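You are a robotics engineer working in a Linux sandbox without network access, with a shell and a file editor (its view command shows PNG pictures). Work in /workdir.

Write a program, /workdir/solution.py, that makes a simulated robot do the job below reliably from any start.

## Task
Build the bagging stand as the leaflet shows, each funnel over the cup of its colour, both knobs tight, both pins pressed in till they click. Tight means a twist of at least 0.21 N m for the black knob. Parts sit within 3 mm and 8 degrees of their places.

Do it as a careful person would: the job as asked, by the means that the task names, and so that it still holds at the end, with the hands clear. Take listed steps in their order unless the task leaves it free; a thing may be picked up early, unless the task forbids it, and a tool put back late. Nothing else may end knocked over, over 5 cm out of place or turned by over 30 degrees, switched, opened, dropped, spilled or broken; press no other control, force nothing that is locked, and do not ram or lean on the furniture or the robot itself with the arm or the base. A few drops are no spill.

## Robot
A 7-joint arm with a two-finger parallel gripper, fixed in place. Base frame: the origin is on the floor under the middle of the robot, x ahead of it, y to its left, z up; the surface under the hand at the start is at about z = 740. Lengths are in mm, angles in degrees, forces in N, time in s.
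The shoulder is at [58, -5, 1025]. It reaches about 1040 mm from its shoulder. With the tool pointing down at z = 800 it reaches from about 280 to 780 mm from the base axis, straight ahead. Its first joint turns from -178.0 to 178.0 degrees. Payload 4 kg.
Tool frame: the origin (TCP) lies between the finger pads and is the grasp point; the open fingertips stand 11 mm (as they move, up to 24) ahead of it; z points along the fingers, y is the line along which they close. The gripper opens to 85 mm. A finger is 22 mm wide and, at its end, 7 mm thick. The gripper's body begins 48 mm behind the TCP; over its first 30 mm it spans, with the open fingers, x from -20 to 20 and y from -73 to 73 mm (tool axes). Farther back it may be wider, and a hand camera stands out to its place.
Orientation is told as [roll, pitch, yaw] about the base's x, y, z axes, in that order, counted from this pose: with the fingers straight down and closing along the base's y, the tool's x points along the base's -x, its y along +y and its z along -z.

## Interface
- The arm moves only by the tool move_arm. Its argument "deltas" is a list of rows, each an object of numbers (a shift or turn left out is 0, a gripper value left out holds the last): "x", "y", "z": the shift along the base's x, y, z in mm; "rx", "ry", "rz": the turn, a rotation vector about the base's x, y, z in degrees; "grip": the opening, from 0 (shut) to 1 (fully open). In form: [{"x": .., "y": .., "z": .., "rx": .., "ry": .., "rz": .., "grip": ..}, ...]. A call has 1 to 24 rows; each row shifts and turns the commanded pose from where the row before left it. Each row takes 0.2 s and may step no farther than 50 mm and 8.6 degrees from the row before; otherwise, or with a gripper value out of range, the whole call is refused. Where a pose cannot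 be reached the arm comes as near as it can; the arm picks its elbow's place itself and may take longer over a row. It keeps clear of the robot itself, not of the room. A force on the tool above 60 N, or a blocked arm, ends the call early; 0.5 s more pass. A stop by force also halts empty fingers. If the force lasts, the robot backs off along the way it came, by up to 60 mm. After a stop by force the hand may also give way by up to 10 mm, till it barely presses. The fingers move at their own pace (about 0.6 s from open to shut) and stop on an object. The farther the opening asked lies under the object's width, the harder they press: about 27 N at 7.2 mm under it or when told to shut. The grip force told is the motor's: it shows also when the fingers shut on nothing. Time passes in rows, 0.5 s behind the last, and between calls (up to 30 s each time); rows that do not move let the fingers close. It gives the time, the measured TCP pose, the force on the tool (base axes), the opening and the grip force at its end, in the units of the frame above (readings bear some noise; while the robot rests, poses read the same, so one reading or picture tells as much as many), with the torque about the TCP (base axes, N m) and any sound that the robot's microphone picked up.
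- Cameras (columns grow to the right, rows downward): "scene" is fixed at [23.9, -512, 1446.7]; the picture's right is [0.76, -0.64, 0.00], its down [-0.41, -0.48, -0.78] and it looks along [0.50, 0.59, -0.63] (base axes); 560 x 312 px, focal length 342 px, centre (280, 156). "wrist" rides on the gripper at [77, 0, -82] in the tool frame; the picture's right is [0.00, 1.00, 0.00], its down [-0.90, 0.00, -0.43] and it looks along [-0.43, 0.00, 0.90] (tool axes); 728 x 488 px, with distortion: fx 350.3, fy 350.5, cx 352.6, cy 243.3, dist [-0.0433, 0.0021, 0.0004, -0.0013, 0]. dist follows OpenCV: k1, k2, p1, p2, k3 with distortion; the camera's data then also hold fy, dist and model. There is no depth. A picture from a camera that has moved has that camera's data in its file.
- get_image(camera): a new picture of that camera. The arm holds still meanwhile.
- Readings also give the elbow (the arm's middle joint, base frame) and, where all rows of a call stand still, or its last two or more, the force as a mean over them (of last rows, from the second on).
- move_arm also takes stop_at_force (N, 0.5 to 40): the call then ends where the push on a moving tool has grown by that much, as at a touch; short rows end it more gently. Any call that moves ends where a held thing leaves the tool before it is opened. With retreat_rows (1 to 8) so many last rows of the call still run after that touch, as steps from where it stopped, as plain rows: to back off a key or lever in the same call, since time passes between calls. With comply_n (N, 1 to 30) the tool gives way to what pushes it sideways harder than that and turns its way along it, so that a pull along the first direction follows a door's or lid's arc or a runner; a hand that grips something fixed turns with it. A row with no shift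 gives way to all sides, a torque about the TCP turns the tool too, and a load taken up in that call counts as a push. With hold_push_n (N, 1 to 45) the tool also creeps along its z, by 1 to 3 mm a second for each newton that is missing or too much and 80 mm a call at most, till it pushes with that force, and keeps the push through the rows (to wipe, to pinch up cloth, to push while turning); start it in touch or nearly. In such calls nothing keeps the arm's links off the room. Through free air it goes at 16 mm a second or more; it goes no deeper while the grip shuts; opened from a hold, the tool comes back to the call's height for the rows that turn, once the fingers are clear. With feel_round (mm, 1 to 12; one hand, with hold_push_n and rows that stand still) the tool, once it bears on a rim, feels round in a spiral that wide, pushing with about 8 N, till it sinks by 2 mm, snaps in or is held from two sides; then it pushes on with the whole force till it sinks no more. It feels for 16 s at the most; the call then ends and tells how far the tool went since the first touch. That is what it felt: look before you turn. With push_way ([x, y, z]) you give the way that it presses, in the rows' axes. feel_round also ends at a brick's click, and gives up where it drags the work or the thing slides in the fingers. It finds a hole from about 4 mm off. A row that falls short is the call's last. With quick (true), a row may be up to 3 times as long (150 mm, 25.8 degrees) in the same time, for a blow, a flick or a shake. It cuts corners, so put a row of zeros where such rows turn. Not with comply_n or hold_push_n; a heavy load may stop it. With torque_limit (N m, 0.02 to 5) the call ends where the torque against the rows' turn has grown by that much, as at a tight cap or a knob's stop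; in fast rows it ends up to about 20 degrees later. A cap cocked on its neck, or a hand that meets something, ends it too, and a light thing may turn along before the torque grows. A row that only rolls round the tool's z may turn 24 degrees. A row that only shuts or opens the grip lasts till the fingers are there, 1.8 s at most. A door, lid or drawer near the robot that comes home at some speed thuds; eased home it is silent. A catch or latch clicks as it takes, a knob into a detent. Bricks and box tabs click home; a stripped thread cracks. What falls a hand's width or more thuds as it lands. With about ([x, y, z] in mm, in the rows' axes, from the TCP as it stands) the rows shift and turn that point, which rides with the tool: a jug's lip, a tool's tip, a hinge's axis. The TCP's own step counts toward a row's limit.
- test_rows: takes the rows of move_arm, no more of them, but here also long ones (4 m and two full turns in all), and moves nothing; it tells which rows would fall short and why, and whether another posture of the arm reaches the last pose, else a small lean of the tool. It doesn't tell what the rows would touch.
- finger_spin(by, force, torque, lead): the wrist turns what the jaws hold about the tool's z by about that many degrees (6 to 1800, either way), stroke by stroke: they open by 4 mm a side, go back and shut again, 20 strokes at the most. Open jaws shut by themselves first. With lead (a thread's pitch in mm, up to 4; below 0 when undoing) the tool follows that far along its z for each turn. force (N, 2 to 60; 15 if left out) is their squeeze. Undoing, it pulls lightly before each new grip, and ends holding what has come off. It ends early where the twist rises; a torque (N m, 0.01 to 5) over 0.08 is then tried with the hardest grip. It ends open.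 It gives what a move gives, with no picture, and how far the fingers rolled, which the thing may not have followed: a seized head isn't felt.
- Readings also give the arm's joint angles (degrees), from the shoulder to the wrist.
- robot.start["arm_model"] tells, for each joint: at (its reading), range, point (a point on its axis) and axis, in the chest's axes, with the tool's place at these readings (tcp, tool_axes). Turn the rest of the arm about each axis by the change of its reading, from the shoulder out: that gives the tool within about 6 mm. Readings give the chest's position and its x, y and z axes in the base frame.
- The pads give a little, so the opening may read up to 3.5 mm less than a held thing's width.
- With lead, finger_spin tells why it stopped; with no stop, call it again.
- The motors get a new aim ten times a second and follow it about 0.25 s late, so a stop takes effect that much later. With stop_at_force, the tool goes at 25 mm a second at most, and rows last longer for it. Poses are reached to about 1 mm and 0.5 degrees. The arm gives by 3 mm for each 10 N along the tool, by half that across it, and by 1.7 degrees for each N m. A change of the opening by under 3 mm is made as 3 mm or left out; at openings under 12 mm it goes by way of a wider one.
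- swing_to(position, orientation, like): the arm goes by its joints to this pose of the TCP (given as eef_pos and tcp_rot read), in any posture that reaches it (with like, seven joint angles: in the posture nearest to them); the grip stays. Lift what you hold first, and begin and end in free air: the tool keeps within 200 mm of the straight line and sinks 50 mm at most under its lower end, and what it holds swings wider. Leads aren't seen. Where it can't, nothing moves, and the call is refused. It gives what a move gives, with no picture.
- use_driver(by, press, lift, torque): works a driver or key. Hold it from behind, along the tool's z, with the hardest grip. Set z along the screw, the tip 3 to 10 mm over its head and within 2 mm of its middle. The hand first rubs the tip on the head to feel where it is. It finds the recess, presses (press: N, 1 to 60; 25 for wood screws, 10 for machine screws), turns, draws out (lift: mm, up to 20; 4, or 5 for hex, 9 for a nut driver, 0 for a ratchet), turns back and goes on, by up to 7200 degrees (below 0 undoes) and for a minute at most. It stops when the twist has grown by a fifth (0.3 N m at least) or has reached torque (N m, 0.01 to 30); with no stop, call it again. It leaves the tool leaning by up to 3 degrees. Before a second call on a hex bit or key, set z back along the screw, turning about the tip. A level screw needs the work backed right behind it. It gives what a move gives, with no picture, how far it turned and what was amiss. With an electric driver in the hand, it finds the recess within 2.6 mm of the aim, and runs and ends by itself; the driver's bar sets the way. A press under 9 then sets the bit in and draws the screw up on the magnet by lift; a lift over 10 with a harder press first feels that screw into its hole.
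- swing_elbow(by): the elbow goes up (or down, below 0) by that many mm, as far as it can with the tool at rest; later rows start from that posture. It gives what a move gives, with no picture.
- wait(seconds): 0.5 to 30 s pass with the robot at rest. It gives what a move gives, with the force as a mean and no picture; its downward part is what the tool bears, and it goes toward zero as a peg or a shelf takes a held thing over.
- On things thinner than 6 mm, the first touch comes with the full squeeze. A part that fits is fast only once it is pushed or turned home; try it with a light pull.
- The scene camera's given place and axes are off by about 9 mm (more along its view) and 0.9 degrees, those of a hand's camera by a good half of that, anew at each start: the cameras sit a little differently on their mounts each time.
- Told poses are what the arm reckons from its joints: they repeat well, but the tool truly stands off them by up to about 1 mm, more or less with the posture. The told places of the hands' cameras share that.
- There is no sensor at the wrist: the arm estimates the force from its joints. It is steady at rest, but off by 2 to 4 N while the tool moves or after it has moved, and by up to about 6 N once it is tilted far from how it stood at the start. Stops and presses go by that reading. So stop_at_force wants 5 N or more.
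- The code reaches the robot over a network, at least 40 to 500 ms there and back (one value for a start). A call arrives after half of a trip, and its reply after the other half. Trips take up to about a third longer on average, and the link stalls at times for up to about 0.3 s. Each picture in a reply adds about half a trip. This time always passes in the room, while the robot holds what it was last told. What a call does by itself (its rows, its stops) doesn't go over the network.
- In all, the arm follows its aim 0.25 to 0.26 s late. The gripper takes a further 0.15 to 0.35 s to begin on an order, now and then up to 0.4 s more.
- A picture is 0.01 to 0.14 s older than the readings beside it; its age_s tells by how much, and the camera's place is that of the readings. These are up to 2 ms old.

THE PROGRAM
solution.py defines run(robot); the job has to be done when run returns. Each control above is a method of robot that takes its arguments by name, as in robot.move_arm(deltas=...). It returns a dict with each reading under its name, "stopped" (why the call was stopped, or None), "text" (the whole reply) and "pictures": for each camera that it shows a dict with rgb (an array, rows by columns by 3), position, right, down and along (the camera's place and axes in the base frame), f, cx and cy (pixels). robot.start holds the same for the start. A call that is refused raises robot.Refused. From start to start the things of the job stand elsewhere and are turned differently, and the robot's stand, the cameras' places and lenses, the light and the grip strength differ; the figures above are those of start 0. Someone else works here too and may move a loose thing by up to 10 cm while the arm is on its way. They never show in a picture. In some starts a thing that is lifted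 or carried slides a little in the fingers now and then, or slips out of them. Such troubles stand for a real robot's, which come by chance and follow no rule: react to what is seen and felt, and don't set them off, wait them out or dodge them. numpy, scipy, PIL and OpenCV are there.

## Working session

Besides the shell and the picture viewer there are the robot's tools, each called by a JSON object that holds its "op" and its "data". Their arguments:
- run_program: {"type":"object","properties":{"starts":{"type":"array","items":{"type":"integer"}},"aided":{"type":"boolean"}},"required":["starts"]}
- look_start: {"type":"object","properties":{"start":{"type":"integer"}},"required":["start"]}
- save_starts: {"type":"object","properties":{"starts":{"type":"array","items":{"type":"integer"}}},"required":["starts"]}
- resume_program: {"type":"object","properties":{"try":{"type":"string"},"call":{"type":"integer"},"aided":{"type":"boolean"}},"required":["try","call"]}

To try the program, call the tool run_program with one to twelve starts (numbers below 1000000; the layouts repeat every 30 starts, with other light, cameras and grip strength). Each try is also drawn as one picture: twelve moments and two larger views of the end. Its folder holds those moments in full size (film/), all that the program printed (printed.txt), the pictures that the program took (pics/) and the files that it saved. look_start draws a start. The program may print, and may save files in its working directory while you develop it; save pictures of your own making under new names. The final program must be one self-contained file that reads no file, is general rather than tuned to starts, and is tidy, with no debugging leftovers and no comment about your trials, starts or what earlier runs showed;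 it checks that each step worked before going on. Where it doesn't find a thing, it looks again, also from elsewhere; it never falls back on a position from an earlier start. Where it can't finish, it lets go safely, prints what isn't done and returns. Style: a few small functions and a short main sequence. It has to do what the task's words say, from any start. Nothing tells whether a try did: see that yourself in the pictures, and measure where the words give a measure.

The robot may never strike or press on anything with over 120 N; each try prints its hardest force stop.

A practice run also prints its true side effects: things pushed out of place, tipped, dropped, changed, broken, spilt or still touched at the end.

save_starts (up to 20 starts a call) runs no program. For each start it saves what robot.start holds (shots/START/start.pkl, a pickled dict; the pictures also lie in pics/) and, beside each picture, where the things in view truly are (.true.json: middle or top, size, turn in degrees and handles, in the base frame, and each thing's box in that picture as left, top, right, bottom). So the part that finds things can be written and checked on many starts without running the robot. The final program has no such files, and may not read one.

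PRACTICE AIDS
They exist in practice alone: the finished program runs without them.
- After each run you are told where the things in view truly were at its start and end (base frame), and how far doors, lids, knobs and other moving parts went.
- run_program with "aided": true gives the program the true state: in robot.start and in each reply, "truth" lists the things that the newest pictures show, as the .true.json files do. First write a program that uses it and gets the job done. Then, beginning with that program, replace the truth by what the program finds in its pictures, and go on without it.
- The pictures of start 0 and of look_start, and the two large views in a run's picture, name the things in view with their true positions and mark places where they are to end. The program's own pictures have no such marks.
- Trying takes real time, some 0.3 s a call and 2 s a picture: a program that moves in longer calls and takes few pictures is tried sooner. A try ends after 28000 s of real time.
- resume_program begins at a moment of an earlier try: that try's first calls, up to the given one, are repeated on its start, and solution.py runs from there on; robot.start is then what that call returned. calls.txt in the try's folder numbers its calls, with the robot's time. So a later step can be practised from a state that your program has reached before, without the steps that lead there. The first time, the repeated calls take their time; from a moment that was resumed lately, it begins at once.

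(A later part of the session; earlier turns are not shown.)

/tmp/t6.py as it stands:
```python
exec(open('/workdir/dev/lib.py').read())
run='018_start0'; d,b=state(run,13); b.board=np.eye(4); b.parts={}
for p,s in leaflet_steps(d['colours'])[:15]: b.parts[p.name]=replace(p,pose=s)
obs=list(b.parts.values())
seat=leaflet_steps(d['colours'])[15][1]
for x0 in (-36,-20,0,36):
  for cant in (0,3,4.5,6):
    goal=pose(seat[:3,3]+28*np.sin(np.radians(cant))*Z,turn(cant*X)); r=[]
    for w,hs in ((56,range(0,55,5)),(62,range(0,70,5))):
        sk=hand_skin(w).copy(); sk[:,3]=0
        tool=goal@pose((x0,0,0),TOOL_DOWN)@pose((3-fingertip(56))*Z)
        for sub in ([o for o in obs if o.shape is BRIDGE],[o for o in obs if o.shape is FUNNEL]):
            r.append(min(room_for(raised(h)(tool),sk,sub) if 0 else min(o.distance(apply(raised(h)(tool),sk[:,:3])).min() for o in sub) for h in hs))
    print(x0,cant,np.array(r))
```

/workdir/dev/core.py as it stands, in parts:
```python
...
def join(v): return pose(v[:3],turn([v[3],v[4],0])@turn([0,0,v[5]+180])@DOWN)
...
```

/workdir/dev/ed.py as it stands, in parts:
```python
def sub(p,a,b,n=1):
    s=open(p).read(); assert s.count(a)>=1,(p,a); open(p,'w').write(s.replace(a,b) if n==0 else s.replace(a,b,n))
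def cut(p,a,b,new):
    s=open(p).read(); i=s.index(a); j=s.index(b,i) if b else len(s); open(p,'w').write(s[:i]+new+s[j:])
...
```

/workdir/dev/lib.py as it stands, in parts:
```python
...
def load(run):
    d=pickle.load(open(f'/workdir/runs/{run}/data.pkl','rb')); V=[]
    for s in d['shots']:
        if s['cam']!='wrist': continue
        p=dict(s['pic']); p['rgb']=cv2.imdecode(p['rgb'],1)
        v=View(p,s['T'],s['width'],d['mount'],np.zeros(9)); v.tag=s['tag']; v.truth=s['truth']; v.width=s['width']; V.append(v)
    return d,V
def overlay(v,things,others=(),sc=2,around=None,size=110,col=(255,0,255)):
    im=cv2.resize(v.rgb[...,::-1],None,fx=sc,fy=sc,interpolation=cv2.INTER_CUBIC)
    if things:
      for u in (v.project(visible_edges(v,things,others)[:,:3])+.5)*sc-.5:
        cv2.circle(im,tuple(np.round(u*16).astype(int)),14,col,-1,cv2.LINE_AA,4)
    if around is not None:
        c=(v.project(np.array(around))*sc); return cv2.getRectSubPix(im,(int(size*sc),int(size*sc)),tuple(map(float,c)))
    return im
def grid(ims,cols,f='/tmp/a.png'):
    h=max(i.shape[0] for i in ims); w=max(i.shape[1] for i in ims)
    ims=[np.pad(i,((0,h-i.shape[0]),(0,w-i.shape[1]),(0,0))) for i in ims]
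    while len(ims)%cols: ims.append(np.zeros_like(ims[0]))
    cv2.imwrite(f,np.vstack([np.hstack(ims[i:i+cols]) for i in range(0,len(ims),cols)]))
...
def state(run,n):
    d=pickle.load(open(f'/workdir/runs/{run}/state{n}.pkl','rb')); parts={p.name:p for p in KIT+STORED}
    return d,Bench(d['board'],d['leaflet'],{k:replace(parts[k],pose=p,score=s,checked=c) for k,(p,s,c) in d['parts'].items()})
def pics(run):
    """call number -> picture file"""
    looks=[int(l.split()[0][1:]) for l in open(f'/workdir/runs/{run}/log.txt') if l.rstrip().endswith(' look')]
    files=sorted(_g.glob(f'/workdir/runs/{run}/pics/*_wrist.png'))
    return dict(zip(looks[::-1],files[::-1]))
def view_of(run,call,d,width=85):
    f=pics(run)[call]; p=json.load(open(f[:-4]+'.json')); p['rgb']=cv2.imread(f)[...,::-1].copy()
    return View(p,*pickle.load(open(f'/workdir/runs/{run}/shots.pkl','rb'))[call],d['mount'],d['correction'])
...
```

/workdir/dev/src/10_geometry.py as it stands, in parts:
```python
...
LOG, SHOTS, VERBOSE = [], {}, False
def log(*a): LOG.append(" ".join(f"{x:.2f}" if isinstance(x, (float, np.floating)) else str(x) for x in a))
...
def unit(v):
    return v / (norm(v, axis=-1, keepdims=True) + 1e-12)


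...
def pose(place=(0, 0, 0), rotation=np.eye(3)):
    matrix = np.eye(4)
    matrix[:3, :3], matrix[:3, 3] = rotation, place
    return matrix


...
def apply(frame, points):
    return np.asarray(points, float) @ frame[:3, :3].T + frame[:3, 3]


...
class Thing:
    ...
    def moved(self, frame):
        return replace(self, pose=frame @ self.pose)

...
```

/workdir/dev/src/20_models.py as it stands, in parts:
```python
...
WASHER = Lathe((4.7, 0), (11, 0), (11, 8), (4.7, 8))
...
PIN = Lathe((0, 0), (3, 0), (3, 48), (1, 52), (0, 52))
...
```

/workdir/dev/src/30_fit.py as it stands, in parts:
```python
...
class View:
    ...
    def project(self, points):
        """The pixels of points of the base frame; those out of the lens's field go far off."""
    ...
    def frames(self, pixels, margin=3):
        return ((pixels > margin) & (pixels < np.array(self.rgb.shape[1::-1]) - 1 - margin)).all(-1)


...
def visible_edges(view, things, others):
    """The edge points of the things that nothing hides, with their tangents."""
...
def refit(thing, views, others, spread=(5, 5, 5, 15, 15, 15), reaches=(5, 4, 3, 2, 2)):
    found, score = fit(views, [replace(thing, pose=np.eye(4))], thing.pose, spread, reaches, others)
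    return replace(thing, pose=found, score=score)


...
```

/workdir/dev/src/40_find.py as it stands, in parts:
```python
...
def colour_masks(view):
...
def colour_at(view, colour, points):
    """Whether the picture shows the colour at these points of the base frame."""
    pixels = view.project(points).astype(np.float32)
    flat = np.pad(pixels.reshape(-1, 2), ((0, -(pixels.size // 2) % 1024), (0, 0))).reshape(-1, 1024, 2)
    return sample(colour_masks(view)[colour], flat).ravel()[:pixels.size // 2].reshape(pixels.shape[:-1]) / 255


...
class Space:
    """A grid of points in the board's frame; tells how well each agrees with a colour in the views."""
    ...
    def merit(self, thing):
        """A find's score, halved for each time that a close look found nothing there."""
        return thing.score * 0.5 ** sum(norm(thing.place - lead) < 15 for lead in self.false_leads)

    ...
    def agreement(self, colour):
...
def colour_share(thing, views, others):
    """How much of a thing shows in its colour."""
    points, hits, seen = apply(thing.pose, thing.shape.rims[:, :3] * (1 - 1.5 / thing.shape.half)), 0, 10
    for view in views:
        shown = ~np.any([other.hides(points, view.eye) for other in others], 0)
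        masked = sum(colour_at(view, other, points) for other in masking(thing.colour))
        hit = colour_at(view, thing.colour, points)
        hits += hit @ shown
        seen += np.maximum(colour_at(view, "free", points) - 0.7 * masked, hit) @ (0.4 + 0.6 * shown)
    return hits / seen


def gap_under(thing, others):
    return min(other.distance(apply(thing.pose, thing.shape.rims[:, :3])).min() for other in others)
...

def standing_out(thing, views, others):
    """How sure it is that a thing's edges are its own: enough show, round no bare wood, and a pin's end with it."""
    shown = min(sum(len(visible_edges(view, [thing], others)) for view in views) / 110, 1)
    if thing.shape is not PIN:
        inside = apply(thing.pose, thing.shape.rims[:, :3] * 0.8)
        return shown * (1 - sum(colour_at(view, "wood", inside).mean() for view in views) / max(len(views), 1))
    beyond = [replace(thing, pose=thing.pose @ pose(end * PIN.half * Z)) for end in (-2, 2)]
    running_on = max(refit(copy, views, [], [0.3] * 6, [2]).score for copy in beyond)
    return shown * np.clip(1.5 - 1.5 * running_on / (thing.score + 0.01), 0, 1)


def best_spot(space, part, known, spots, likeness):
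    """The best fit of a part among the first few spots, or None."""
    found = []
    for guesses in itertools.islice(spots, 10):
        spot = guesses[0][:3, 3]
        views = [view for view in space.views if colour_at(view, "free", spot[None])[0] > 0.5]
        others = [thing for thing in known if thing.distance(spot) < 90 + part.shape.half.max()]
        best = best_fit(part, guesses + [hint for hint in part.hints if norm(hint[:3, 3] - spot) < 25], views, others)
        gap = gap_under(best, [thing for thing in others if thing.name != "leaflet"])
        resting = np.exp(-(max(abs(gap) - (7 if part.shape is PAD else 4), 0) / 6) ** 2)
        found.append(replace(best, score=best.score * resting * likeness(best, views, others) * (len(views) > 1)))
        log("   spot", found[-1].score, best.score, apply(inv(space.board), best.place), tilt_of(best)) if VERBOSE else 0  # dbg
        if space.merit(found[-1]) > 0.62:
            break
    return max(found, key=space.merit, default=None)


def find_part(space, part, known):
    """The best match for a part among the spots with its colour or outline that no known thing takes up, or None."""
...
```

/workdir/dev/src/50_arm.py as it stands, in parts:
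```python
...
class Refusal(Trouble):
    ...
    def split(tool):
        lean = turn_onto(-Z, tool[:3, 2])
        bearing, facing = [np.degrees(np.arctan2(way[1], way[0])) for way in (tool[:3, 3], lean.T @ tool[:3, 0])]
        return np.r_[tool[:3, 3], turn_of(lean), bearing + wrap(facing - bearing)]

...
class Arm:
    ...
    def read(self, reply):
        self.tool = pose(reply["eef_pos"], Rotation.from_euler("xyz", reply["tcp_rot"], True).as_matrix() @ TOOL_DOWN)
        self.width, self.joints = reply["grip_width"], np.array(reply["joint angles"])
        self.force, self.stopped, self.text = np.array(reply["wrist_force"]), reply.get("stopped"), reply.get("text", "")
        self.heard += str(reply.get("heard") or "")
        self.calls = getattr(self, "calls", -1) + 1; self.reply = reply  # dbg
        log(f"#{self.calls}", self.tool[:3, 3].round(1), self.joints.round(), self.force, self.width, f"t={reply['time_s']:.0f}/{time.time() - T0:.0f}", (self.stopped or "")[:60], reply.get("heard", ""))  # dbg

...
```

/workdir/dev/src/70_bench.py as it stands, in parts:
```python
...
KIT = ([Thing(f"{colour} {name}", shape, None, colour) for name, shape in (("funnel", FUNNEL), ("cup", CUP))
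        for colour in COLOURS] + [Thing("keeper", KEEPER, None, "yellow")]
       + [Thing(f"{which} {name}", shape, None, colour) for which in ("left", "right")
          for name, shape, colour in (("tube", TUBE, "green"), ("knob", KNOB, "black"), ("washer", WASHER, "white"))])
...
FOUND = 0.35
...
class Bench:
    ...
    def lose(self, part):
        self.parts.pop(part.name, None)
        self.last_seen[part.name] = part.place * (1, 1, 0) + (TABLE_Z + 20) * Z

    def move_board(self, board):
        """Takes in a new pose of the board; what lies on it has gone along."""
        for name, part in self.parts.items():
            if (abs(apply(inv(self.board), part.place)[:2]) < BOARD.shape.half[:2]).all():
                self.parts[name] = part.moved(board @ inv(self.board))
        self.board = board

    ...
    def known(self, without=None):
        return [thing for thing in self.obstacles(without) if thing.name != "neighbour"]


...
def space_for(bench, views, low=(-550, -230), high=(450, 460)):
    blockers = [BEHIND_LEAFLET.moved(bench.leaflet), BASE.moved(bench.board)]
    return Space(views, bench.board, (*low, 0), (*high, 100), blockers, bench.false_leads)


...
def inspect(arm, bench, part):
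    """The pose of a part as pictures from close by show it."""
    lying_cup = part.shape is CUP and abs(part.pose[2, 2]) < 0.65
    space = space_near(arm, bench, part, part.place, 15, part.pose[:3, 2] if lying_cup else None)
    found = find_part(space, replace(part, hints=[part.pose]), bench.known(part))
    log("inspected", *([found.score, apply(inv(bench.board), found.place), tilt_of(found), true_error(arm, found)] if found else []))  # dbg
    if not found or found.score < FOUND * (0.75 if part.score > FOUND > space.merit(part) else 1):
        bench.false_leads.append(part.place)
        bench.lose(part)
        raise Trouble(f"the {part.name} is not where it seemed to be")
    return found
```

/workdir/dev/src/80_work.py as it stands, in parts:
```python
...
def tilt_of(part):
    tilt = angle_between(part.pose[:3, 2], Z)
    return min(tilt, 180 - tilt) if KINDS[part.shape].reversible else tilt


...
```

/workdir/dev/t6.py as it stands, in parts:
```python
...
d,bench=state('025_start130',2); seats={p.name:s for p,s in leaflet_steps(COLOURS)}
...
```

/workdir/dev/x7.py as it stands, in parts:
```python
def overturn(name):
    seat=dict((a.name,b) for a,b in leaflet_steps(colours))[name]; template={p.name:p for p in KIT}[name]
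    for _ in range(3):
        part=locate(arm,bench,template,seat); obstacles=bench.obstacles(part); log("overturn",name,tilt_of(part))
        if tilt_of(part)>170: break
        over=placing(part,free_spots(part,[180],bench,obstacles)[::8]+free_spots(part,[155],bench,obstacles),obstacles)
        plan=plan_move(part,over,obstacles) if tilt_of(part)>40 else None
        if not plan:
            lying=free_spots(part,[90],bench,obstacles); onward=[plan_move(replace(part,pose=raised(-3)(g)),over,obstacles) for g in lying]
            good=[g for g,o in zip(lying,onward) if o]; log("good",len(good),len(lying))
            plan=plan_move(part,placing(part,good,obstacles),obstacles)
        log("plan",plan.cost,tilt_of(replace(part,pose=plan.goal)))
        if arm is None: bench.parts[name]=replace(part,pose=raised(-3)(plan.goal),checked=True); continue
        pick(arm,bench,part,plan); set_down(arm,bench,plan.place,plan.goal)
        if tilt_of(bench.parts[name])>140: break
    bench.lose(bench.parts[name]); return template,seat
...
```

```bash
cd /workdir; cat > dev/t20.py <<'EOF'
exec(open('/workdir/dev/lib.py').read())
run='034_start163'
d,b=state(run,0)
calls=sorted(pics(run))
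print(calls[:16])
V=[view_of(run,c,d) for c in calls if c<=32]
print(len(V))
V=V[1:12]
sp=space_for(b,V)
part=[p for p in KIT if p.name=='right washer'][0]
b.parts.pop('right washer')
VERBOSE=True
f=find_part(sp,part,b.known())
print('\n'.join(LOG))
tr=np.array([595,-244,750.])
ims=[overlay(v,[],sc=4,around=tr,size=80) for v in V if v.frames(v.project(tr))]
ims+=[cv2.cvtColor(cv2.resize(cv2.getRectSubPix(colour_masks(v)['white'],(80,80),tuple(map(float,v.project(tr)))),None,fx=4,fy=4),cv2.COLOR_GRAY2BGR) for v in V if v.frames(v.project(tr))]
grid(ims,len(ims)//2)
EOF
python dev/t20.py
```

```text
[6, 8, 10, 12, 14, 16, 18, 20, 22, 24, 26, 28, 30, 32, 34, 41]
14
   spot 0.12 0.25 [-126.62 -102.48   27.13] 56.02
   spot 0.08 0.80 [ 124.72 -102.33   17.51] 76.73
   spot 0.04 0.33 [-56.8   -7.43  16.32] 58.31
   spot 0.03 0.28 [-64.33  19.94  17.75] 56.84
   spot 0.12 0.35 [271.93 344.84   2.37] 19.60
   spot 0.25 0.37 [ 295.96 -141.46   25.51] 84.57
   spot 0.34 0.57 [375.67 134.38   8.42] 45.51
   spot 0.06 0.48 [  37.79 -126.59    8.67] 83.24
   spot 0.02 0.44 [-53.94  22.87  14.37] 61.12
   spot 0.04 0.41 [276.1  351.18   3.67] 37.33
   spot 0.41 0.45 [452.6  161.81  11.03] 76.92
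   spot 0.41 0.44 [452.61 221.14  11.44] 76.22
   spot 0.32 0.32 [454.27 193.47  14.36] 60.08
   spot 0.32 0.55 [ -4.24 192.25  20.01] 76.68
   spot 0.03 0.36 [435.91 223.     6.56] 79.04
   spot 0.35 0.61 [-226.5   199.67   20.15] 74.21
   spot 0.06 0.47 [437.25  85.91  22.57] 89.60
   spot 0.18 0.43 [426.29 100.39  13.65] 77.03
   spot 0.17 0.37 [427.08 294.15  11.63] 78.15
   spot 0.03 0.52 [-204.49  203.38   25.44] 81.91
```

View /tmp/a.png

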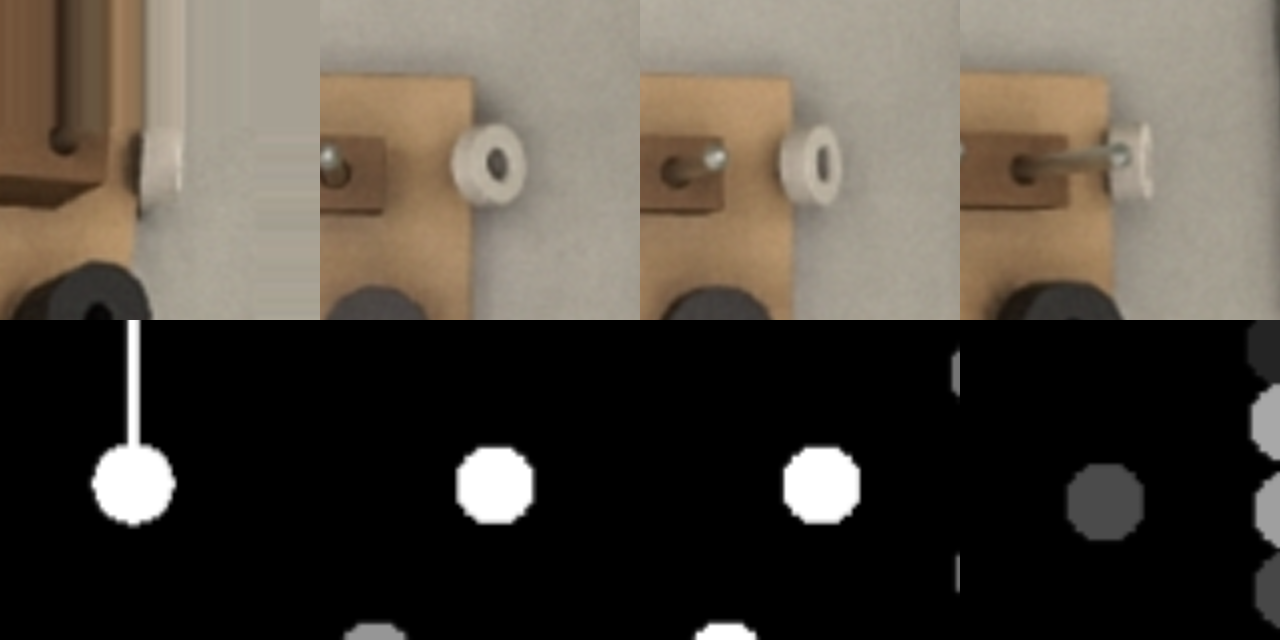

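```bash
cd /workdir; cat dev/stats.py; python dev/stats.py 27; grep -h '^inspected' runs/0{27,29,30,33,34}_*/log.txt | cut -c1-110
```

```text
import re,glob,sys,numpy as np,collections
H=collections.defaultdict(list); F=collections.defaultdict(list); S=collections.defaultdict(list); C=collections.defaultdict(list)
for f in sorted(glob.glob('/workdir/runs/*/log.txt')):
    if int(f.split('/')[3][:3])<int(sys.argv[1]): continue
    kind=None
    for l in open(f):
        m=re.match(r'plan (.*?) (True|False)',l)
        if m: kind=m.group(1).split()[-1]; direct=m.group(2)=='True'; first=True; F[kind].append([]) if direct else 0
        m=re.match(r'held (\S+) \[(.*?)\] \[(.*?)\]',l)
        if m and kind and first and direct: H[kind].append([float(m.group(1)),*map(float,m.group(2).split()),float(m.group(3).split()[1])]); first=False
        m=re.match(r"felt \{'feel_round.*\[(.*?)\]",l)
        if m and kind and F[kind]: F[kind][-1].append(np.hypot(*eval(m.group(1))[:2]).round(1))
        m=re.match(r'seated\? (.*?) (\d\.\d+)',l)
        if m: S[m.group(1).split()[-1]].append(float(m.group(2)))
        m=re.match(r'confirm (.*?) (\d\.\d+)',l)
        if m: C[m.group(1).split()[-1]].append(float(m.group(2)))
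for k in H:
    h=np.array(H[k]); print(k,len(h),'held',np.median(h,0).round(1),'iqr',np.subtract(*np.percentile(h,(75,25),0)).round(1),'felt',[[float(y) for y in x] for x in F[k] if x],'seat',np.sort(S[k])[:4],'conf',np.sort(C[k])[:4])
cup 45 held [ 0.7 -0.6  0.   0.5  0.3] iqr [0.  0.7 0.1 1.  0.3] felt [[0.9], [0.2], [1.6], [1.6], [1.3], [1.8], [0.9], [1.7], [1.4], [1.2], [0.4]] seat [0.62 0.63 0.64 0.65] conf [0.45 0.53 0.55 0.55]
tube 30 held [ 0.7 -0.8 -0.   1.   0.5] iqr [0.1 0.4 0.2 0.6 0.7] felt [[1.6], [2.4], [1.2]] seat [0.55 0.57 0.57 0.59] conf [0.14 0.44 0.49 0.52]
bridge 15 held [ 0.5 -0.1  0.  -0.3  0.3] iqr [0.1 0.4 0.1 0.7 0.6] felt [] seat [0.56 0.56 0.58 0.6 ] conf [0.27 0.36 0.64 0.64]
washer 28 held [ 0.6 -0.9 -0.   0.8  0.8] iqr [0.1 0.5 0.2 0.5 1.8] felt [[1.8], [4.0], [0.6], [1.7], [1.4], [1.4], [1.7], [1.6], [0.8], [2.1], [1.1, 0.7], [3.7]] seat [0.44 0.49 0.52 0.56] conf [0.14 0.67 0.68 0.69]
knob 27 held [ 0.7 -0.5  0.   0.5  0.7] iqr [0.1 0.3 0.1 0.6 1. ] felt [] seat [0.71 0.72 0.79 0.79] conf [0.64 0.65 0.67 0.68]
funnel 41 held [ 0.7 -0.4 -0.  -0.  -0.3] iqr [0.1 0.6 0.2 0.7 0.4] felt [[2.2], [2.1, 3.2, 2.4], [2.5], [2.7]] seat [0.66 0.68 0.7  0.7 ] conf [0.14 0.4  0.56 0.59]
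pin 25 held [ 0.6 -0.2  0.   0.2  1.2] iqr [0.1 0.7 0.3 0.2 1.4] felt [[1.6], [2.3], [0.2], [1.1], [0.4], [1.1], [0.9], [0.6]] seat [0.54 0.56 0.61 0.63] conf [0.35 0.45 0.52 0.58]
pad 12 held [ 0.7 -0.9  0.   0.9 -0.5] iqr [0.1 0.3 0.2 0.7 0.7] felt [] seat [0.6  0.62 0.62 0.65] conf [0.64 0.64 0.65 0.65]
keeper 11 held [ 0.7 -0.7 -0.1  0.6 -0.2] iqr [0.  0.4 0.1 0.4 0.9] felt [] seat [0.66 0.67 0.72 0.81] conf [0.56 0.66 0.73 0.75]
inspected 0.61 [-384.91  -60.43   31.28] 20.24 | truth [0.3 0.4 0.2] tilt 21
inspected 0.68 [142.25 193.14  20.94] 68.16 | truth [0.1 0.3 0.3] tilt 69
inspected 0.77 [98.87 19.74 33.45] 89.59 | truth [ 0.5 -1.   0.8] tilt 90
inspected 0.62 [211.04 164.16  11.98] 45.71 | truth [ 0.5 -0.3 -1.7] tilt 46
inspected 0.73 [315.94 211.72  14.89] 90.12 | truth [ 0.9 -0.3 -0.2] tilt 90
inspected 0.54 [-419.65  -70.42   20.78] 90.82 | truth [-0.9  0.6  0.3] tilt 90
inspected 0.67 [102.51   8.9   45.46] 89.52 | truth [0.2 1.4 1.6] tilt 90
inspected 0.54 [218.5  158.58  43.78] 0.23 | truth [-0.6  0.8  0.8] tilt 0
inspected 0.66 [130.23 164.09  11.59] 42.98 | truth [-0.2  1.  -0.8] tilt 43
inspected 0.69 [-100.06   10.15   29.54] 4.51 | truth [-0.7  1.   0.3] tilt 0
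inspected 0.69 [  45.04 -169.19   13.28] 45.41 | truth [-0.4  0.8 -0.5] tilt 45
inspected 0.61 [-398.94   90.21   21.92] 71.83 | truth [-1.2  0.8 -0.3] tilt 71
inspected 0.65 [-38.4   17.76  46.57] 71.37 | truth [-0.1  0.5 -0. ] tilt 71
inspected 0.63 [ 136.36 -172.44   12.  ] 20.24 | truth [ 0.3  0.4 -0.2] tilt 20
inspected 0.47 [-182.67 -140.89   32.33] 8.62 | truth [4.  1.4 2.4] tilt 0
inspected 0.55 [288.63 165.64  10.43] 44.09 | truth [ 0.5 -0.7 -0.8] tilt 43
inspected 0.56 [369.8  185.25  13.96] 90.25 | truth [-0.   0.2  0.3] tilt 90
inspected 0.65 [13.39 25.51 39.03] 89.65 | truth [0.1 0.5 1.2] tilt 90
inspected 0.57 [-400.08  189.9    20.2 ] 71.30 | truth [ 0.4 -0.4  0.5] tilt 71
inspected 0.65 [-41.41  20.28  45.06] 71.31 | truth [0.6 0.4 0.7] tilt 71
inspected 0.59 [-358.25   34.43   36.44] 0.49 | truth [1.1 0.5 2.3] tilt 0
inspected 0.58 [380.51 -31.18  11.3 ] 36.53 | truth [ 0.8  0.3 -1.1] tilt 31
inspected 0.64 [-185.98 -140.24   34.13] 0.20 | truth [-0.1  0.2  1.5] tilt 0
inspected 0.51 [ -80.72 -177.9    30.12] 17.57 | truth [0.2 0.3 0.8] tilt 18
inspected 0.58 [138.37 189.43  25.52] 54.79 | truth [-0.3  0.   1.8] tilt 55
inspected 0.52 [103.36  21.38  58.34] 0.50 | truth [ 0.5 -0.2  2. ] tilt 0
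inspected 0.60 [193.86 190.61  27.06] 55.46 | truth [0.3 0.3 0.1] tilt 56
inspected 0.67 [ 84.32 163.91  10.74] 43.03 | truth [ 0.1  0.4 -0.5] tilt 43
inspected 0.82 [ 198.87 -170.63    9.68] 10.02 | truth [-0.2  0.7  0.9] tilt 10
inspected 0.63 [-409.12   27.27   20.67] 71.60 | truth [-0.5  0.7  0.9] tilt 71
inspected 0.60 [101.96  19.13  45.83] 71.63 | truth [0.4 0.4 0.7] tilt 71
inspected 0.66 [  78.07 -183.05    7.55] 89.76 | truth [0.4 0.5 2.1] tilt 90
inspected 0.34 [279.86  37.79  13.3 ] 0.82 | truth [0.6 0.  2.4] tilt 180
inspected 0.57 [370.77 165.12  10.61] 33.92 | truth [ 0.3 -0.2 -1.1] tilt 34
inspected
inspected
inspected 0.61 [-235.25 -139.51   33.84] 0.21 | truth [ 1.4 -0.5  1.2] tilt 0
inspected 0.63 [-256.99  192.15   26.2 ] 0.44 | truth [ 1.5 -0.6  0.9] tilt 0
inspected 0.54 [-336.74 -136.73   34.18] 0.17 | truth [1.4 0.4 1.3] tilt 0
inspected 0.47 [166.95 155.62  45.42] 0.43 | truth [ 0.9 -1.1 -0.9] tilt 0
inspected 0.68 [360.3  172.51  10.67] 44.18 | truth [-0.2 -1.1  1.6] tilt 45
inspected 0.69 [382.72   2.32  13.12] 46.37 | truth [-0.3 -1.7 -0.2] tilt 45
inspected 0.59 [-358.09  217.97   20.05] 71.39 | truth [1.6 0.1 1.3] tilt 71
inspected 0.56 [272.58 -20.03  29.98] 71.43 | truth [ 0.3 -0.6  0.4] tilt 71
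inspected 0.56 [-427.31  -33.38   20.98] 71.84 | truth [0.6 0.4 0.8] tilt 71
inspected 0.58 [-114.51   19.91   46.37] 71.85 | truth [ 0.4 -1.6  0.4] tilt 71
inspected 0.62 [-336.44   56.48   39.38] 5.09 | truth [ 1.4 -0.1  1.2] tilt 5
inspected 0.47 [-357.14  187.16   25.33] 0.24 | truth [ 1.8 -2.5  1.1] tilt 0
inspected 0.60 [-418.59   -7.11   19.49] 90.28 | truth [-0.3 -0.2  1.8] tilt 90
inspected 0.63 [71.08  7.37 44.32] 90.10 | truth [ 0.4 -0.5  1.9] tilt 90
inspected 0.41 [165.61 109.19  45.44] 0.39 | truth [ 0.2 -1.1 -0.9] tilt 0
inspected 0.49 [228.4  339.72  35.52] 0.65 | truth [-0.7 -0.8  0.1] tilt 0
inspected 0.62 [377.67 107.57  12.46] 49.09 | truth [-0.1 -0.5  0.9] tilt 48
inspected 0.76 [377.37   0.22  13.23] 50.21 | truth [ 0.2 -1.6  0.3] tilt 49
inspected 0.64 [241.09 200.56  10.24] 89.99 | truth [ 0.2  1.7 -0.6] tilt 90
inspected 0.71 [-101.28   12.53   34.57] 88.74 | truth [-0.5  0.4  0. ] tilt 90
inspected 0.73 [ 98.08 164.97  11.3 ] 44.03 | truth [0.1 0.3 0.3] tilt 44
inspected 0.60 [-308.47  201.85   20.39] 71.84 | truth [-0.4  1.7  1.9] tilt 71
inspected 0.56 [ -81.22 -106.72   30.48] 71.70 | truth [-0.2  0.7  0.8] tilt 71
inspected 0.60 [377.15  23.4   14.12] 16.94 | truth [-0.2  0.1  0.3] tilt 18
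inspected 0.66 [-132.69 -180.     29.66] 16.44 | truth [ 1.3 -0.   1. ] tilt 17
inspected 0.60 [-424.49 -127.75   21.54] 71.26 | truth [0.8 1.  0.3] tilt 71
inspected 0.62 [-102.4    21.64   54.89] 0.07 | truth [1.1 0.5 0.5] tilt 0
inspected 0.21 [359.67 -38.6   12.65] 80.49 | truth [-0.7  1.2  3.6] tilt 0
inspected 0.32 [357.64 -38.14  14.93] 5.44 | truth [ 0.4 -0.6  1.3] tilt 0
inspected 0.33 [358.18 -38.27  15.14] 1.15 | truth [ 0.1 -0.1  1.1] tilt 0
inspected
inspected 0.10 [362.44 -23.31  12.47] 79.49 | truth [-13.5  -7.7   3.8] tilt 0
inspected 0.71 [  68.04 -178.61   29.46] 17.02 | truth [0.3 0.8 0.8] tilt 17
inspected 0.75 [283.57 203.01   7.86] 89.80 | truth [-0.2  0.4  1.2] tilt 90
inspected 0.64 [238.09 200.49   6.67] 89.92 | truth [0.4 1.3 2.2] tilt 90
inspected 0.69 [ 10.33 166.59   9.24] 31.15 | truth [ 0.2 -0.1 -0. ] tilt 33
inspected 0.78 [-100.44    9.37   28.53] 1.10 | truth [ 0.7 -0.   0.7] tilt 0
inspected 0.74 [-391.82  -68.9    18.81] 71.08 | truth [-0.5  0.8  2.4] tilt 71
inspected 0.52 [-417.69 -119.54   19.88] 89.22 | truth [ 0.7 -0.2 -0.4] tilt 90
inspected 0.62 [-211.73 -129.54   33.85] 0.65 | truth [0.6 1.1 0.8] tilt 0
inspected 0.63 [-46.08 193.86  17.28] 73.70 | truth [ 1.  -0.  -0.5] tilt 75
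inspected 0.54 [-102.32    8.91   34.83] 88.12 | truth [ 1.   0.6 -1. ] tilt 90
inspected 0.54 [-343.79  -83.51   39.23] 0.37 | truth [ 0.5  1.2 -0.4] tilt 0
inspected 0.68 [-100.77    7.01   39.65] 90.40 | truth [ 0.9  0.8 -0.6] tilt 90
inspected 0.62 [-103.17    9.04   35.64] 177.87 | truth [ 0.9  0.4 -2.6] tilt 180
inspected 0.64 [-101.16   11.13   40.12] 88.36 | truth [ 0.8  0.4 -1. ] tilt 90
inspected 0.61 [-227.2  -135.23   33.54] 0.39 | truth [-0.3 -0.3  1. ] tilt 0
inspected 0.63 [-198.97  118.22   36.09] 99.33 | truth [-0.1 -0.3 -1.1] tilt 99
inspected 0.69 [33.81 33.29 44.63] 90.11 | truth [-0.1 -0.4  0.4] tilt 90
inspected 0.60 [26.64 31.98 49.84] 0.28 | truth [-0.1 -0.6  1.2] tilt 0
inspected 0.59 [-368.5    54.6    34.12] 0.37 | truth [-0.5 -0.6  1.1] tilt 0
inspected 0.49 [246.92 170.45  33.74] 0.81 | truth [ 0.6 -0.3  1.2] tilt 0
inspected 0.52 [-315.04  177.28   28.9 ] 0.19 | truth [ 0.1 -0.4  0.3] tilt 0
inspected 0.58 [-403.2   -52.17   21.16] 71.06 | truth [ 0.6 -0.4 -0.4] tilt 71
inspected 0.56 [-346.14 -107.89   38.81] 0.44 | truth [-0.1  0.  -0.1] tilt 0
inspected 0.50 [-82.03   0.62  44.75] 70.32 | truth [ 0.1 -0.7  0.9] tilt 71
inspected 0.59 [332.78 128.82  37.74] 0.70 | truth [-0.8 -0.2 -0.7] tilt 0
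inspected 0.56 [-60.45  -4.7   41.82] 2.19 | truth [ 0.3 -0.1  1.3] tilt 1
inspected 0.51 [-115.97 -179.87   32.16] 16.49 | truth [ 0.6  1.1 -0.2] tilt 17
inspected 0.62 [-415.48 -118.51   19.75] 90.19 | truth [-0.8  1.2  1.2] tilt 90
inspected 0.63 [-99.46  21.86  45.26] 91.03 | truth [0.5 0.6 0.7] tilt 90
inspected 0.37 [191.66  84.63  45.36] 0.04 | truth [0.7 1.  1.2] tilt 0
inspected 0.74 [244.12 199.67   4.99] 3.64 | truth [ 0.7  1.  -0.2] tilt 0
inspected 0.75 [383.24  91.14  13.13] 46.82 | truth [0.5 0.  0.2] tilt 45
inspected 0.66 [331.49 130.92  40.17] 0.77 | truth [ 0.1  1.1 -1.8] tilt 0
inspected 0.68 [ 107.94 -176.4    12.3 ] 15.56 | truth [1.1 0.6 0.8] tilt 13
inspected 0.56 [-218.51 -133.95   33.55] 2.93 | truth [-0.7  1.4  1.2] tilt 0
inspected 0.64 [-419.35   93.59   19.26] 89.92 | truth [1.1 0.4 1.2] tilt 90
inspected 0.61 [47.9  30.6  44.66] 91.43 | truth [ 1.  -0.1  1.8] tilt 90
inspected 0.64 [ 89.79 192.98  19.84] 66.75 | truth [-0.2 -0.3  1.2] tilt 67
inspected 0.49 [263.57 158.34  40.92] 0.48 | truth [-0.3  1.1  3.1] tilt 0
inspected 0.83 [213.1   69.68  12.02] 0.10 | truth [ 0.7 -0.4  1.3] tilt 0
inspected 0.70 [287.    78.87  13.68] 4.83 | truth [ 0.4  0.6 -0.7] tilt 0
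inspected 0.66 [-302.85 -152.16   38.06] 0.18 | truth [-0.   1.1  1.1] tilt 0
inspected 0.38 [454.49 154.12   8.67] 81.10 | truth [-19.3  81.5   1.6] tilt 44
```

```bash
cd /workdir; cat dev/ef.sh; ls dev; cat dev/ed.py; cat dev/brief.sh
```

```text
cd /workdir; rm -f /tmp/bad*.png; export OMP_NUM_THREADS=1 OPENBLAS_NUM_THREADS=1; (python dev/evalfind.py 0 1 2 3 4 5 > /tmp/o1 2>&1 & python dev/evalfind.py 6 7 8 9 10 11 > /tmp/o2 2>&1; wait); cat /tmp/o1 /tmp/o2
base.py
bench0.pkl
bench1.pkl
bench10.pkl
bench11.pkl
bench2.pkl
bench3.pkl
bench4.pkl
bench5.pkl
bench6.pkl
bench7.pkl
bench8.pkl
bench9.pkl
brief.sh
build.py
cal.pkl
chain.py
core.py
dims.py
ed.py
ef.sh
evalfind.py
lay.py
lib.py
meas.py
mock.py
mont.py
show.py
src
stats.py
t1.py
t2.py
t20.py
t3.py
t4.py
t5.py
t6.py
v0.py
x1.py
x2.py
x3.py
x4.py
x5.py
x6.py
x7.py
def sub(p,a,b,n=1):
    s=open(p).read(); assert s.count(a)>=1,(p,a); open(p,'w').write(s.replace(a,b) if n==0 else s.replace(a,b,n))
def cut(p,a,b,new):
    s=open(p).read(); i=s.index(a); j=s.index(b,i) if b else len(s); open(p,'w').write(s[:i]+new+s[j:])
G,MO,FI,F,A,P,B,W,M=['/workdir/dev/src/%s.py'%n for n in ('10_geometry','20_models','30_fit','40_find','50_arm','60_plan','70_bench','80_work','90_main')]
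#!/bin/bash
# troubles and weak fits of a run number
for r in /workdir/runs/$1_*; do echo "== $(basename $r) $(grep -c '^straighten' $r/log.txt) swings $(grep -c REFUSED $r/log.txt) refused, $(tail -1 $r/log.txt | grep -o 't=[0-9/]*')"; grep -E "^TROUBLE|^search|^held 0\.[0-3]|^confirm.* 0\.[0-3][0-9] \[|^seated.* 0\.[0-4][0-9] \[|^inspected 0\.[0-3]|^inspected *$" $r/log.txt | sed -E 's/ +/ /g; s/([0-9]\.[0-9])[0-9]\]/\1]/g; s/stopped on the way.*left the tool.*/slip/' | cut -c1-110 | uniq -c | sed -E 's/^ +1 //' | head -${2:-14}; done
```

```bash
cd /workdir
cat > /tmp/e.py <<'EOF'
exec(open('/workdir/dev/ed.py').read())
cut(F,'def standing_out','def best_spot','''def standing_out(thing, views, others):
    """How sure it is that a thing's edges are its own: enough show, round no bare wood, and they end with it."""
    sure = min(sum(len(visible_edges(view, [thing], others)) for view in views) / 110, 1)
    if thing.shape is not PIN:
        inside = apply(thing.pose, thing.shape.rims[:, :3] * 0.8)
        sure *= 1 - sum(colour_at(view, "wood", inside).mean() for view in views) / max(len(views), 1)
    if isinstance(thing.shape, Lathe):
        along = thing.pose[:3, 2] if thing.shape is PIN else unit(np.cross(thing.pose[:3, 2], Z))
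        beyond = [thing.moved(pose(end * thing.shape.half.max() * along)) for end in (-2, 2)]
        running_on = max(refit(copy, views, [], [0.3] * 6, [2]).score for copy in beyond)
        sure *= np.clip(1.5 - 1.5 * running_on / (thing.score + 0.01), 0, 1)
    return sure


''')
sub(F,'''    return hits / seen


def gap_under''','''    return (hits / seen) ** (0.6 if thing.shape is WASHER else 1)


def gap_under''')
sub(B,'''    def move_board''','''    def doubt(self, part):
        self.false_leads.append(part.place)
        self.lose(part)

    def move_board''')
sub(B,'''    if not found or found.score < FOUND * (0.75 if part.score > FOUND > space.merit(part) else 1):
        bench.false_leads.append(part.place)
        bench.lose(part)
''','''    enough = (0.48 if part.shape is WASHER else FOUND) * (0.75 if part.score > FOUND > space.merit(part) else 1)
    if not found or found.score < enough:
        bench.doubt(part)
''')
sub(P,'''    if not plan:
        raise Trouble''','''    if not plan:
        bench.doubt(part)
        raise Trouble''')
EOF
python /tmp/e.py; python dev/t20.py; cat dev/evalfind.py; cat dev/t6.py | head -40
```

```text
[6, 8, 10, 12, 14, 16, 18, 20, 22, 24, 26, 28, 30, 32, 34, 41]
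14
   spot 0.16 0.25 [-126.62 -102.48   27.13] 56.02
   spot 0.21 0.80 [ 124.72 -102.33   17.51] 76.73
   spot 0.08 0.33 [-56.8   -7.43  16.32] 58.31
   spot 0.07 0.28 [-64.33  19.94  17.75] 56.84
   spot 0.18 0.35 [271.93 344.84   2.37] 19.60
   spot 0.29 0.37 [ 295.96 -141.46   25.51] 84.57
   spot 0.42 0.57 [375.67 134.38   8.42] 45.51
   spot 0.14 0.48 [  37.79 -126.59    8.67] 83.24
   spot 0.06 0.44 [-53.94  22.87  14.37] 61.12
   spot 0.09 0.41 [276.1  351.18   3.67] 37.33
   spot 0.14 0.45 [452.6  161.81  11.03] 76.92
   spot 0.14 0.44 [452.61 221.14  11.44] 76.22
   spot 0.00 0.32 [454.27 193.47  14.36] 60.08
   spot 0.00 0.55 [ -4.24 192.25  20.01] 76.68
   spot 0.00 0.36 [435.91 223.     6.56] 79.04
   spot 0.02 0.61 [-226.5   199.67   20.15] 74.21
   spot 0.01 0.47 [437.25  85.91  22.57] 89.60
   spot 0.05 0.43 [426.29 100.39  13.65] 77.03
   spot 0.02 0.37 [427.08 294.15  11.63] 78.15
   spot 0.00 0.52 [-204.49  203.38   25.44] 81.91
exec(open('/workdir/dev/lib.py').read())
import sys
def kit():
    P=[Thing(c+' '+n,s,np.eye(4),c) for c in ('blue','yellow','red') for n,s in (('funnel',FUNNEL),('cup',CUP))]
    return P+[Thing('keeper',KEEPER,np.eye(4),'yellow')]+[Thing(n,s,np.eye(4),c) for n,s,c in (('tube',TUBE,'green'),('knob',KNOB,'black'),('washer',WASHER,'white')) for _ in (0,1)]
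def same(part,t):
    w=part.name.split(); return all(k in t['name'] for k in w) and not(w[-1]=='funnel' and 'bridge' in t['name'])
for i in map(int,sys.argv[1:]):
    d,V,B,C=quick(i); S=[v for v in V if v.tag=='survey']; T=truth_of(V); t0=time.time()
    L,_=find_leaflet(S[-4:],B); blockers=[BEHIND_LEAFLET.moved(L),BASE.moved(B)]
    sp=Space(S,B,(-550,-230,0),(450,460,96),blockers); t1=time.time()
    known=[t.moved(B) for t in [TABLE,*LANDMARKS,*CLEATS,standing('pad',PAD,260,-110,17)]]+[blockers[0],Thing('bridge',BRIDGE,B@pose((0,-100,25)),'x')]; out=[]; ims=[]
    for p in kit():
        f=find_part(sp,p,known)
        if f is None: out.append(p.name+' NONE'); continue
        known.append(f); t=min([t for t in T if same(p,t)],key=lambda t:norm(t['centre']-f.place))
        e=norm(t['centre']-f.place); tl=angle_between(f.pose[:3,2],Z); dt=min(abs(tl-t['tilt']),abs(180-tl-t['tilt']) if p.shape in(TUBE,WASHER,KEEPER) else 99)
        bad=e>5 or dt>12 and not(p.shape is KEEPER and t['tilt']>80 and abs(tl-90)<8)
        out.append(f"{p.name[:1]+p.name.split()[-1][:3]}:{f.score:.2f}"+(f"[BAD e{e:.0f} tilt {tl:.0f}/{t['tilt']}]" if bad else ''))
        if bad:
            for v in sorted(S,key=lambda v:norm(v.eye-t['centre']))[:2]:
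                im=overlay(v,[f],sc=3,around=t['centre'],size=80); m=cv2.getRectSubPix(cv2.resize(colour_masks(v)[p.colour]*255,None,fx=3,fy=3).astype(np.uint8),(240,240),tuple(map(float,v.project(np.array(t['centre']))*3)))
                ims+=[im,np.dstack([m]*3)]
    print(DATA[i],len(S),' '.join(out),round(t1-t0),round(time.time()-t1),flush=True)
    if ims: grid(ims,4,f'/tmp/bad{i}.png')
exec(open('/workdir/dev/chain.py').read().split("if __name__")[0])
d,bench=state('025_start130',2); seats={p.name:s for p,s in leaflet_steps(COLOURS)}
print({k:apply(inv(bench.board),p.place).round().tolist() for k,p in bench.parts.items()})
p=bench.parts['red cup']; print(bench.board[:3,:3].T@p.pose[:3,2])
for f in (0,1):
  bench.parts['red cup']=flipped(p) if f else p
  print(*chain(bench,'red cup',seats['red cup'])[0])
```

```bash
cd /workdir; ls runs/034_start163 | head -30; ls runs/034_start163/pics | head; ls shots | wc -l; ls shots/13 shots/13/pics; head -c 900 shots/13/pics/*scene.true.json; grep -n 'search' runs/029_start151/log.txt | head -5; grep -l 151 dev/*.py
```

```text
calls.txt
film
film.png
log.txt
pics
printed.txt
shots.pkl
solution.py
state0.pkl
state1.pkl
state2.pkl
state3.pkl
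state4.pkl
state5.pkl
state6.pkl
state7.pkl
000_scene.json
000_scene.png
000_wrist.json
000_wrist.png
008_wrist.json
008_wrist.png
011_wrist.json
011_wrist.png
013_wrist.json
013_wrist.png
40
shots/13:
pics
start.pkl

shots/13/pics:
000_scene.json
000_scene.png
000_scene.true.json
000_wrist.json
000_wrist.png
000_wrist.true.json
{"time_s": 0.0, "things": [{"name": "funnel bridge", "centre": [360.0, 130.0, 765.0], "size": [276.0, 48.0, 8.0], "yaw": -90.0, "tilt": 0, "foot_top_z": [761.0, 769.0], "box": [176, 165, 237, 232]}, {"name": "blue catch cup", "centre": [490.0, 335.0, 777.0], "size": [41.0, 41.0, 52.0], "yaw": -90.0, "tilt": 0, "foot_top_z": [751.0, 803.0], "box": [206, 130, 221, 150]}, {"name": "blue stand funnel", "centre": [573.0, 480.0, 779.0], "size": [56.0, 56.0, 60.0], "yaw": -104.0, "tilt": 0, "foot_top_z": [749.0, 809.0], "box": [208, 103, 225, 122]}, {"name": "yellow catch cup", "centre": [652.0, 477.0, 766.0], "size": [41.0, 41.0, 52.0], "yaw": 24.0, "tilt": 0, "foot_top_z": [740.0, 792.0], "box": [231, 103, 243, 121]}, {"name": "yellow stand funnel", "centre": [347.0, 529.0, 761.0], "size": [56.0, 56.0, 60.0], "yaw": -143.0, "tilt": 71, "foot_top_z": [720.0, 802.0], "box": [137, 120, 160, 138]253:search right washer None 0.30 [480.48 221.44  15.61]
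276:search right washer 0 0.32 [352.79 253.92  11.25]
299:search right washer 45 0.30 [352.24 253.64  12.11]
308:search right washer None 0.25 [455.87 169.19  17.51]
340:search right washer 0 0.32 [ 294.69 -140.71   28.15]
```

```bash
cd /workdir; cat > dev/t21.py <<'EOF'
exec(open('/workdir/dev/lib.py').read())
import sys
for run in sys.argv[1:]:
    d,b=state(run,0); n=int(run.split('start')[1])%30
    T=[t for c in ('scene','wrist') for t in json.load(open(f'shots/{n}/pics/000_{c}.true.json'))['things'] if 'washer' in t['name']]
    last=int([l for l in open(f'runs/{run}/log.txt') if l.startswith('=== state0')][0].split()[4])
    V=[view_of(run,c,d) for c in sorted(pics(run)) if c<=last][-13:-2]
    sp=space_for(b,V); out=[]
    for w in ('left','right'): b.parts.pop(w+' washer',None)
    for part in [p for p in KIT if p.shape is WASHER]:
        f=find_part(sp,part,b.known())
        if f: b.parts[part.name]=f; out.append(f"{f.score:.2f} e{min([norm(t['centre']-f.place) for t in T],default=-1):.0f} t{tilt_of(f):.0f}")
    VERBOSE=True; LOG.clear(); f=find_part(sp,replace(part,name='third'),b.known()); VERBOSE=False
    print(run,len(T),out,'false',round(f.score,2) if f else 0,flush=True); colour_masks.cache_clear(); Space.agreement.cache_clear()
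EOF
export OMP_NUM_THREADS=1 OPENBLAS_NUM_THREADS=1
(python dev/t21.py $(cd runs; ls -d 027_* 029_*) > /tmp/o1 2>&1 & python dev/t21.py $(cd runs; ls -d 030_* 034_*) >/tmp/o2 2>&1; wait); cat /tmp/o1 /tmp/o2
```

```text
027_start122 4 ['0.69 e2 t5', '0.59 e2 t47'] false 0.3
027_start130 4 ['0.65 e3 t1', '0.69 e2 t44'] false 0.34
027_start134 4 ['0.64 e1 t3', '0.61 e1 t48'] false 0.28
027_start138 4 ['0.68 e1 t43', '0.73 e1 t1'] false 0.29
029_start151 4 ['0.71 e2 t1', '0.55 e1 t37'] false 0.26
029_start154 4 ['0.64 e1 t2', '0.68 e2 t5'] false 0.31
029_start166 4 ['0.65 e1 t4', '0.67 e2 t4'] false 0.17
029_start170 4 ['0.62 e1 t48', '0.69 e2 t0'] false 0.24
030_start153 4 ['0.76 e1 t1', '0.73 e2 t1'] false 0.31
030_start156 4 ['0.67 e1 t3', '0.67 e1 t34'] false 0.41
030_start158 2 ['0.71 e111 t2', '0.69 e1 t2'] false 0.24
030_start159 4 ['0.64 e3 t1', '0.63 e4 t5'] false 0.31
034_start155 4 ['0.64 e1 t1', '0.62 e1 t3'] false 0.23
034_start161 4 ['0.73 e3 t2', '0.67 e2 t2'] false 0.32
034_start162 4 ['0.59 e1 t1', '0.54 e1 t5'] false 0.27
034_start163 4 ['0.78 e2 t1', '0.42 e3 t46'] false 0.29
```

```bash
cd /workdir; cat > dev/t22.py <<'EOF'
exec(open('/workdir/dev/lib.py').read())
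run='029_start151'; d,b=state(run,7); b.parts.pop('right washer',None)
L=open(f'runs/{run}/log.txt').read().split('\n'); part=[p for p in KIT if p.name=='right washer'][0]
for lo,hi in ((253,276),(276,299)):
    V=[view_of(run,int(l.split()[0][1:]),d) for l in L[lo:hi] if l.endswith(' look')]
    VERBOSE=True; LOG.clear(); f=find_part(space_for(b,V),part,b.known())
    print(len(V),f.score,f.place,tilt_of(f)); print(sorted([l[:60] for l in LOG],reverse=True)[:3])
EOF
python dev/t22.py
```

```text
11 0.5540028406166617 [ 765.01 -326.23  749.85] 80.20472609044788
['   spot 0.55 0.55 [356.12 255.37  10.34] 80.20', '   spot 0.38 0.49 [352.79 253.92  11.25] 36.63', '   spot 0.31 0.55 [ 288.37 -130.57   40.9 ] 79.59']
11 0.5424359693354389 [ 765.56 -326.49  751.11] 71.73573326668723
['   spot 0.54 0.54 [356.38 255.91  11.61] 71.74', '   spot 0.37 0.52 [352.24 253.64  12.11] 36.69', '   spot 0.32 0.40 [353.27 254.56   7.73] 26.47']
```

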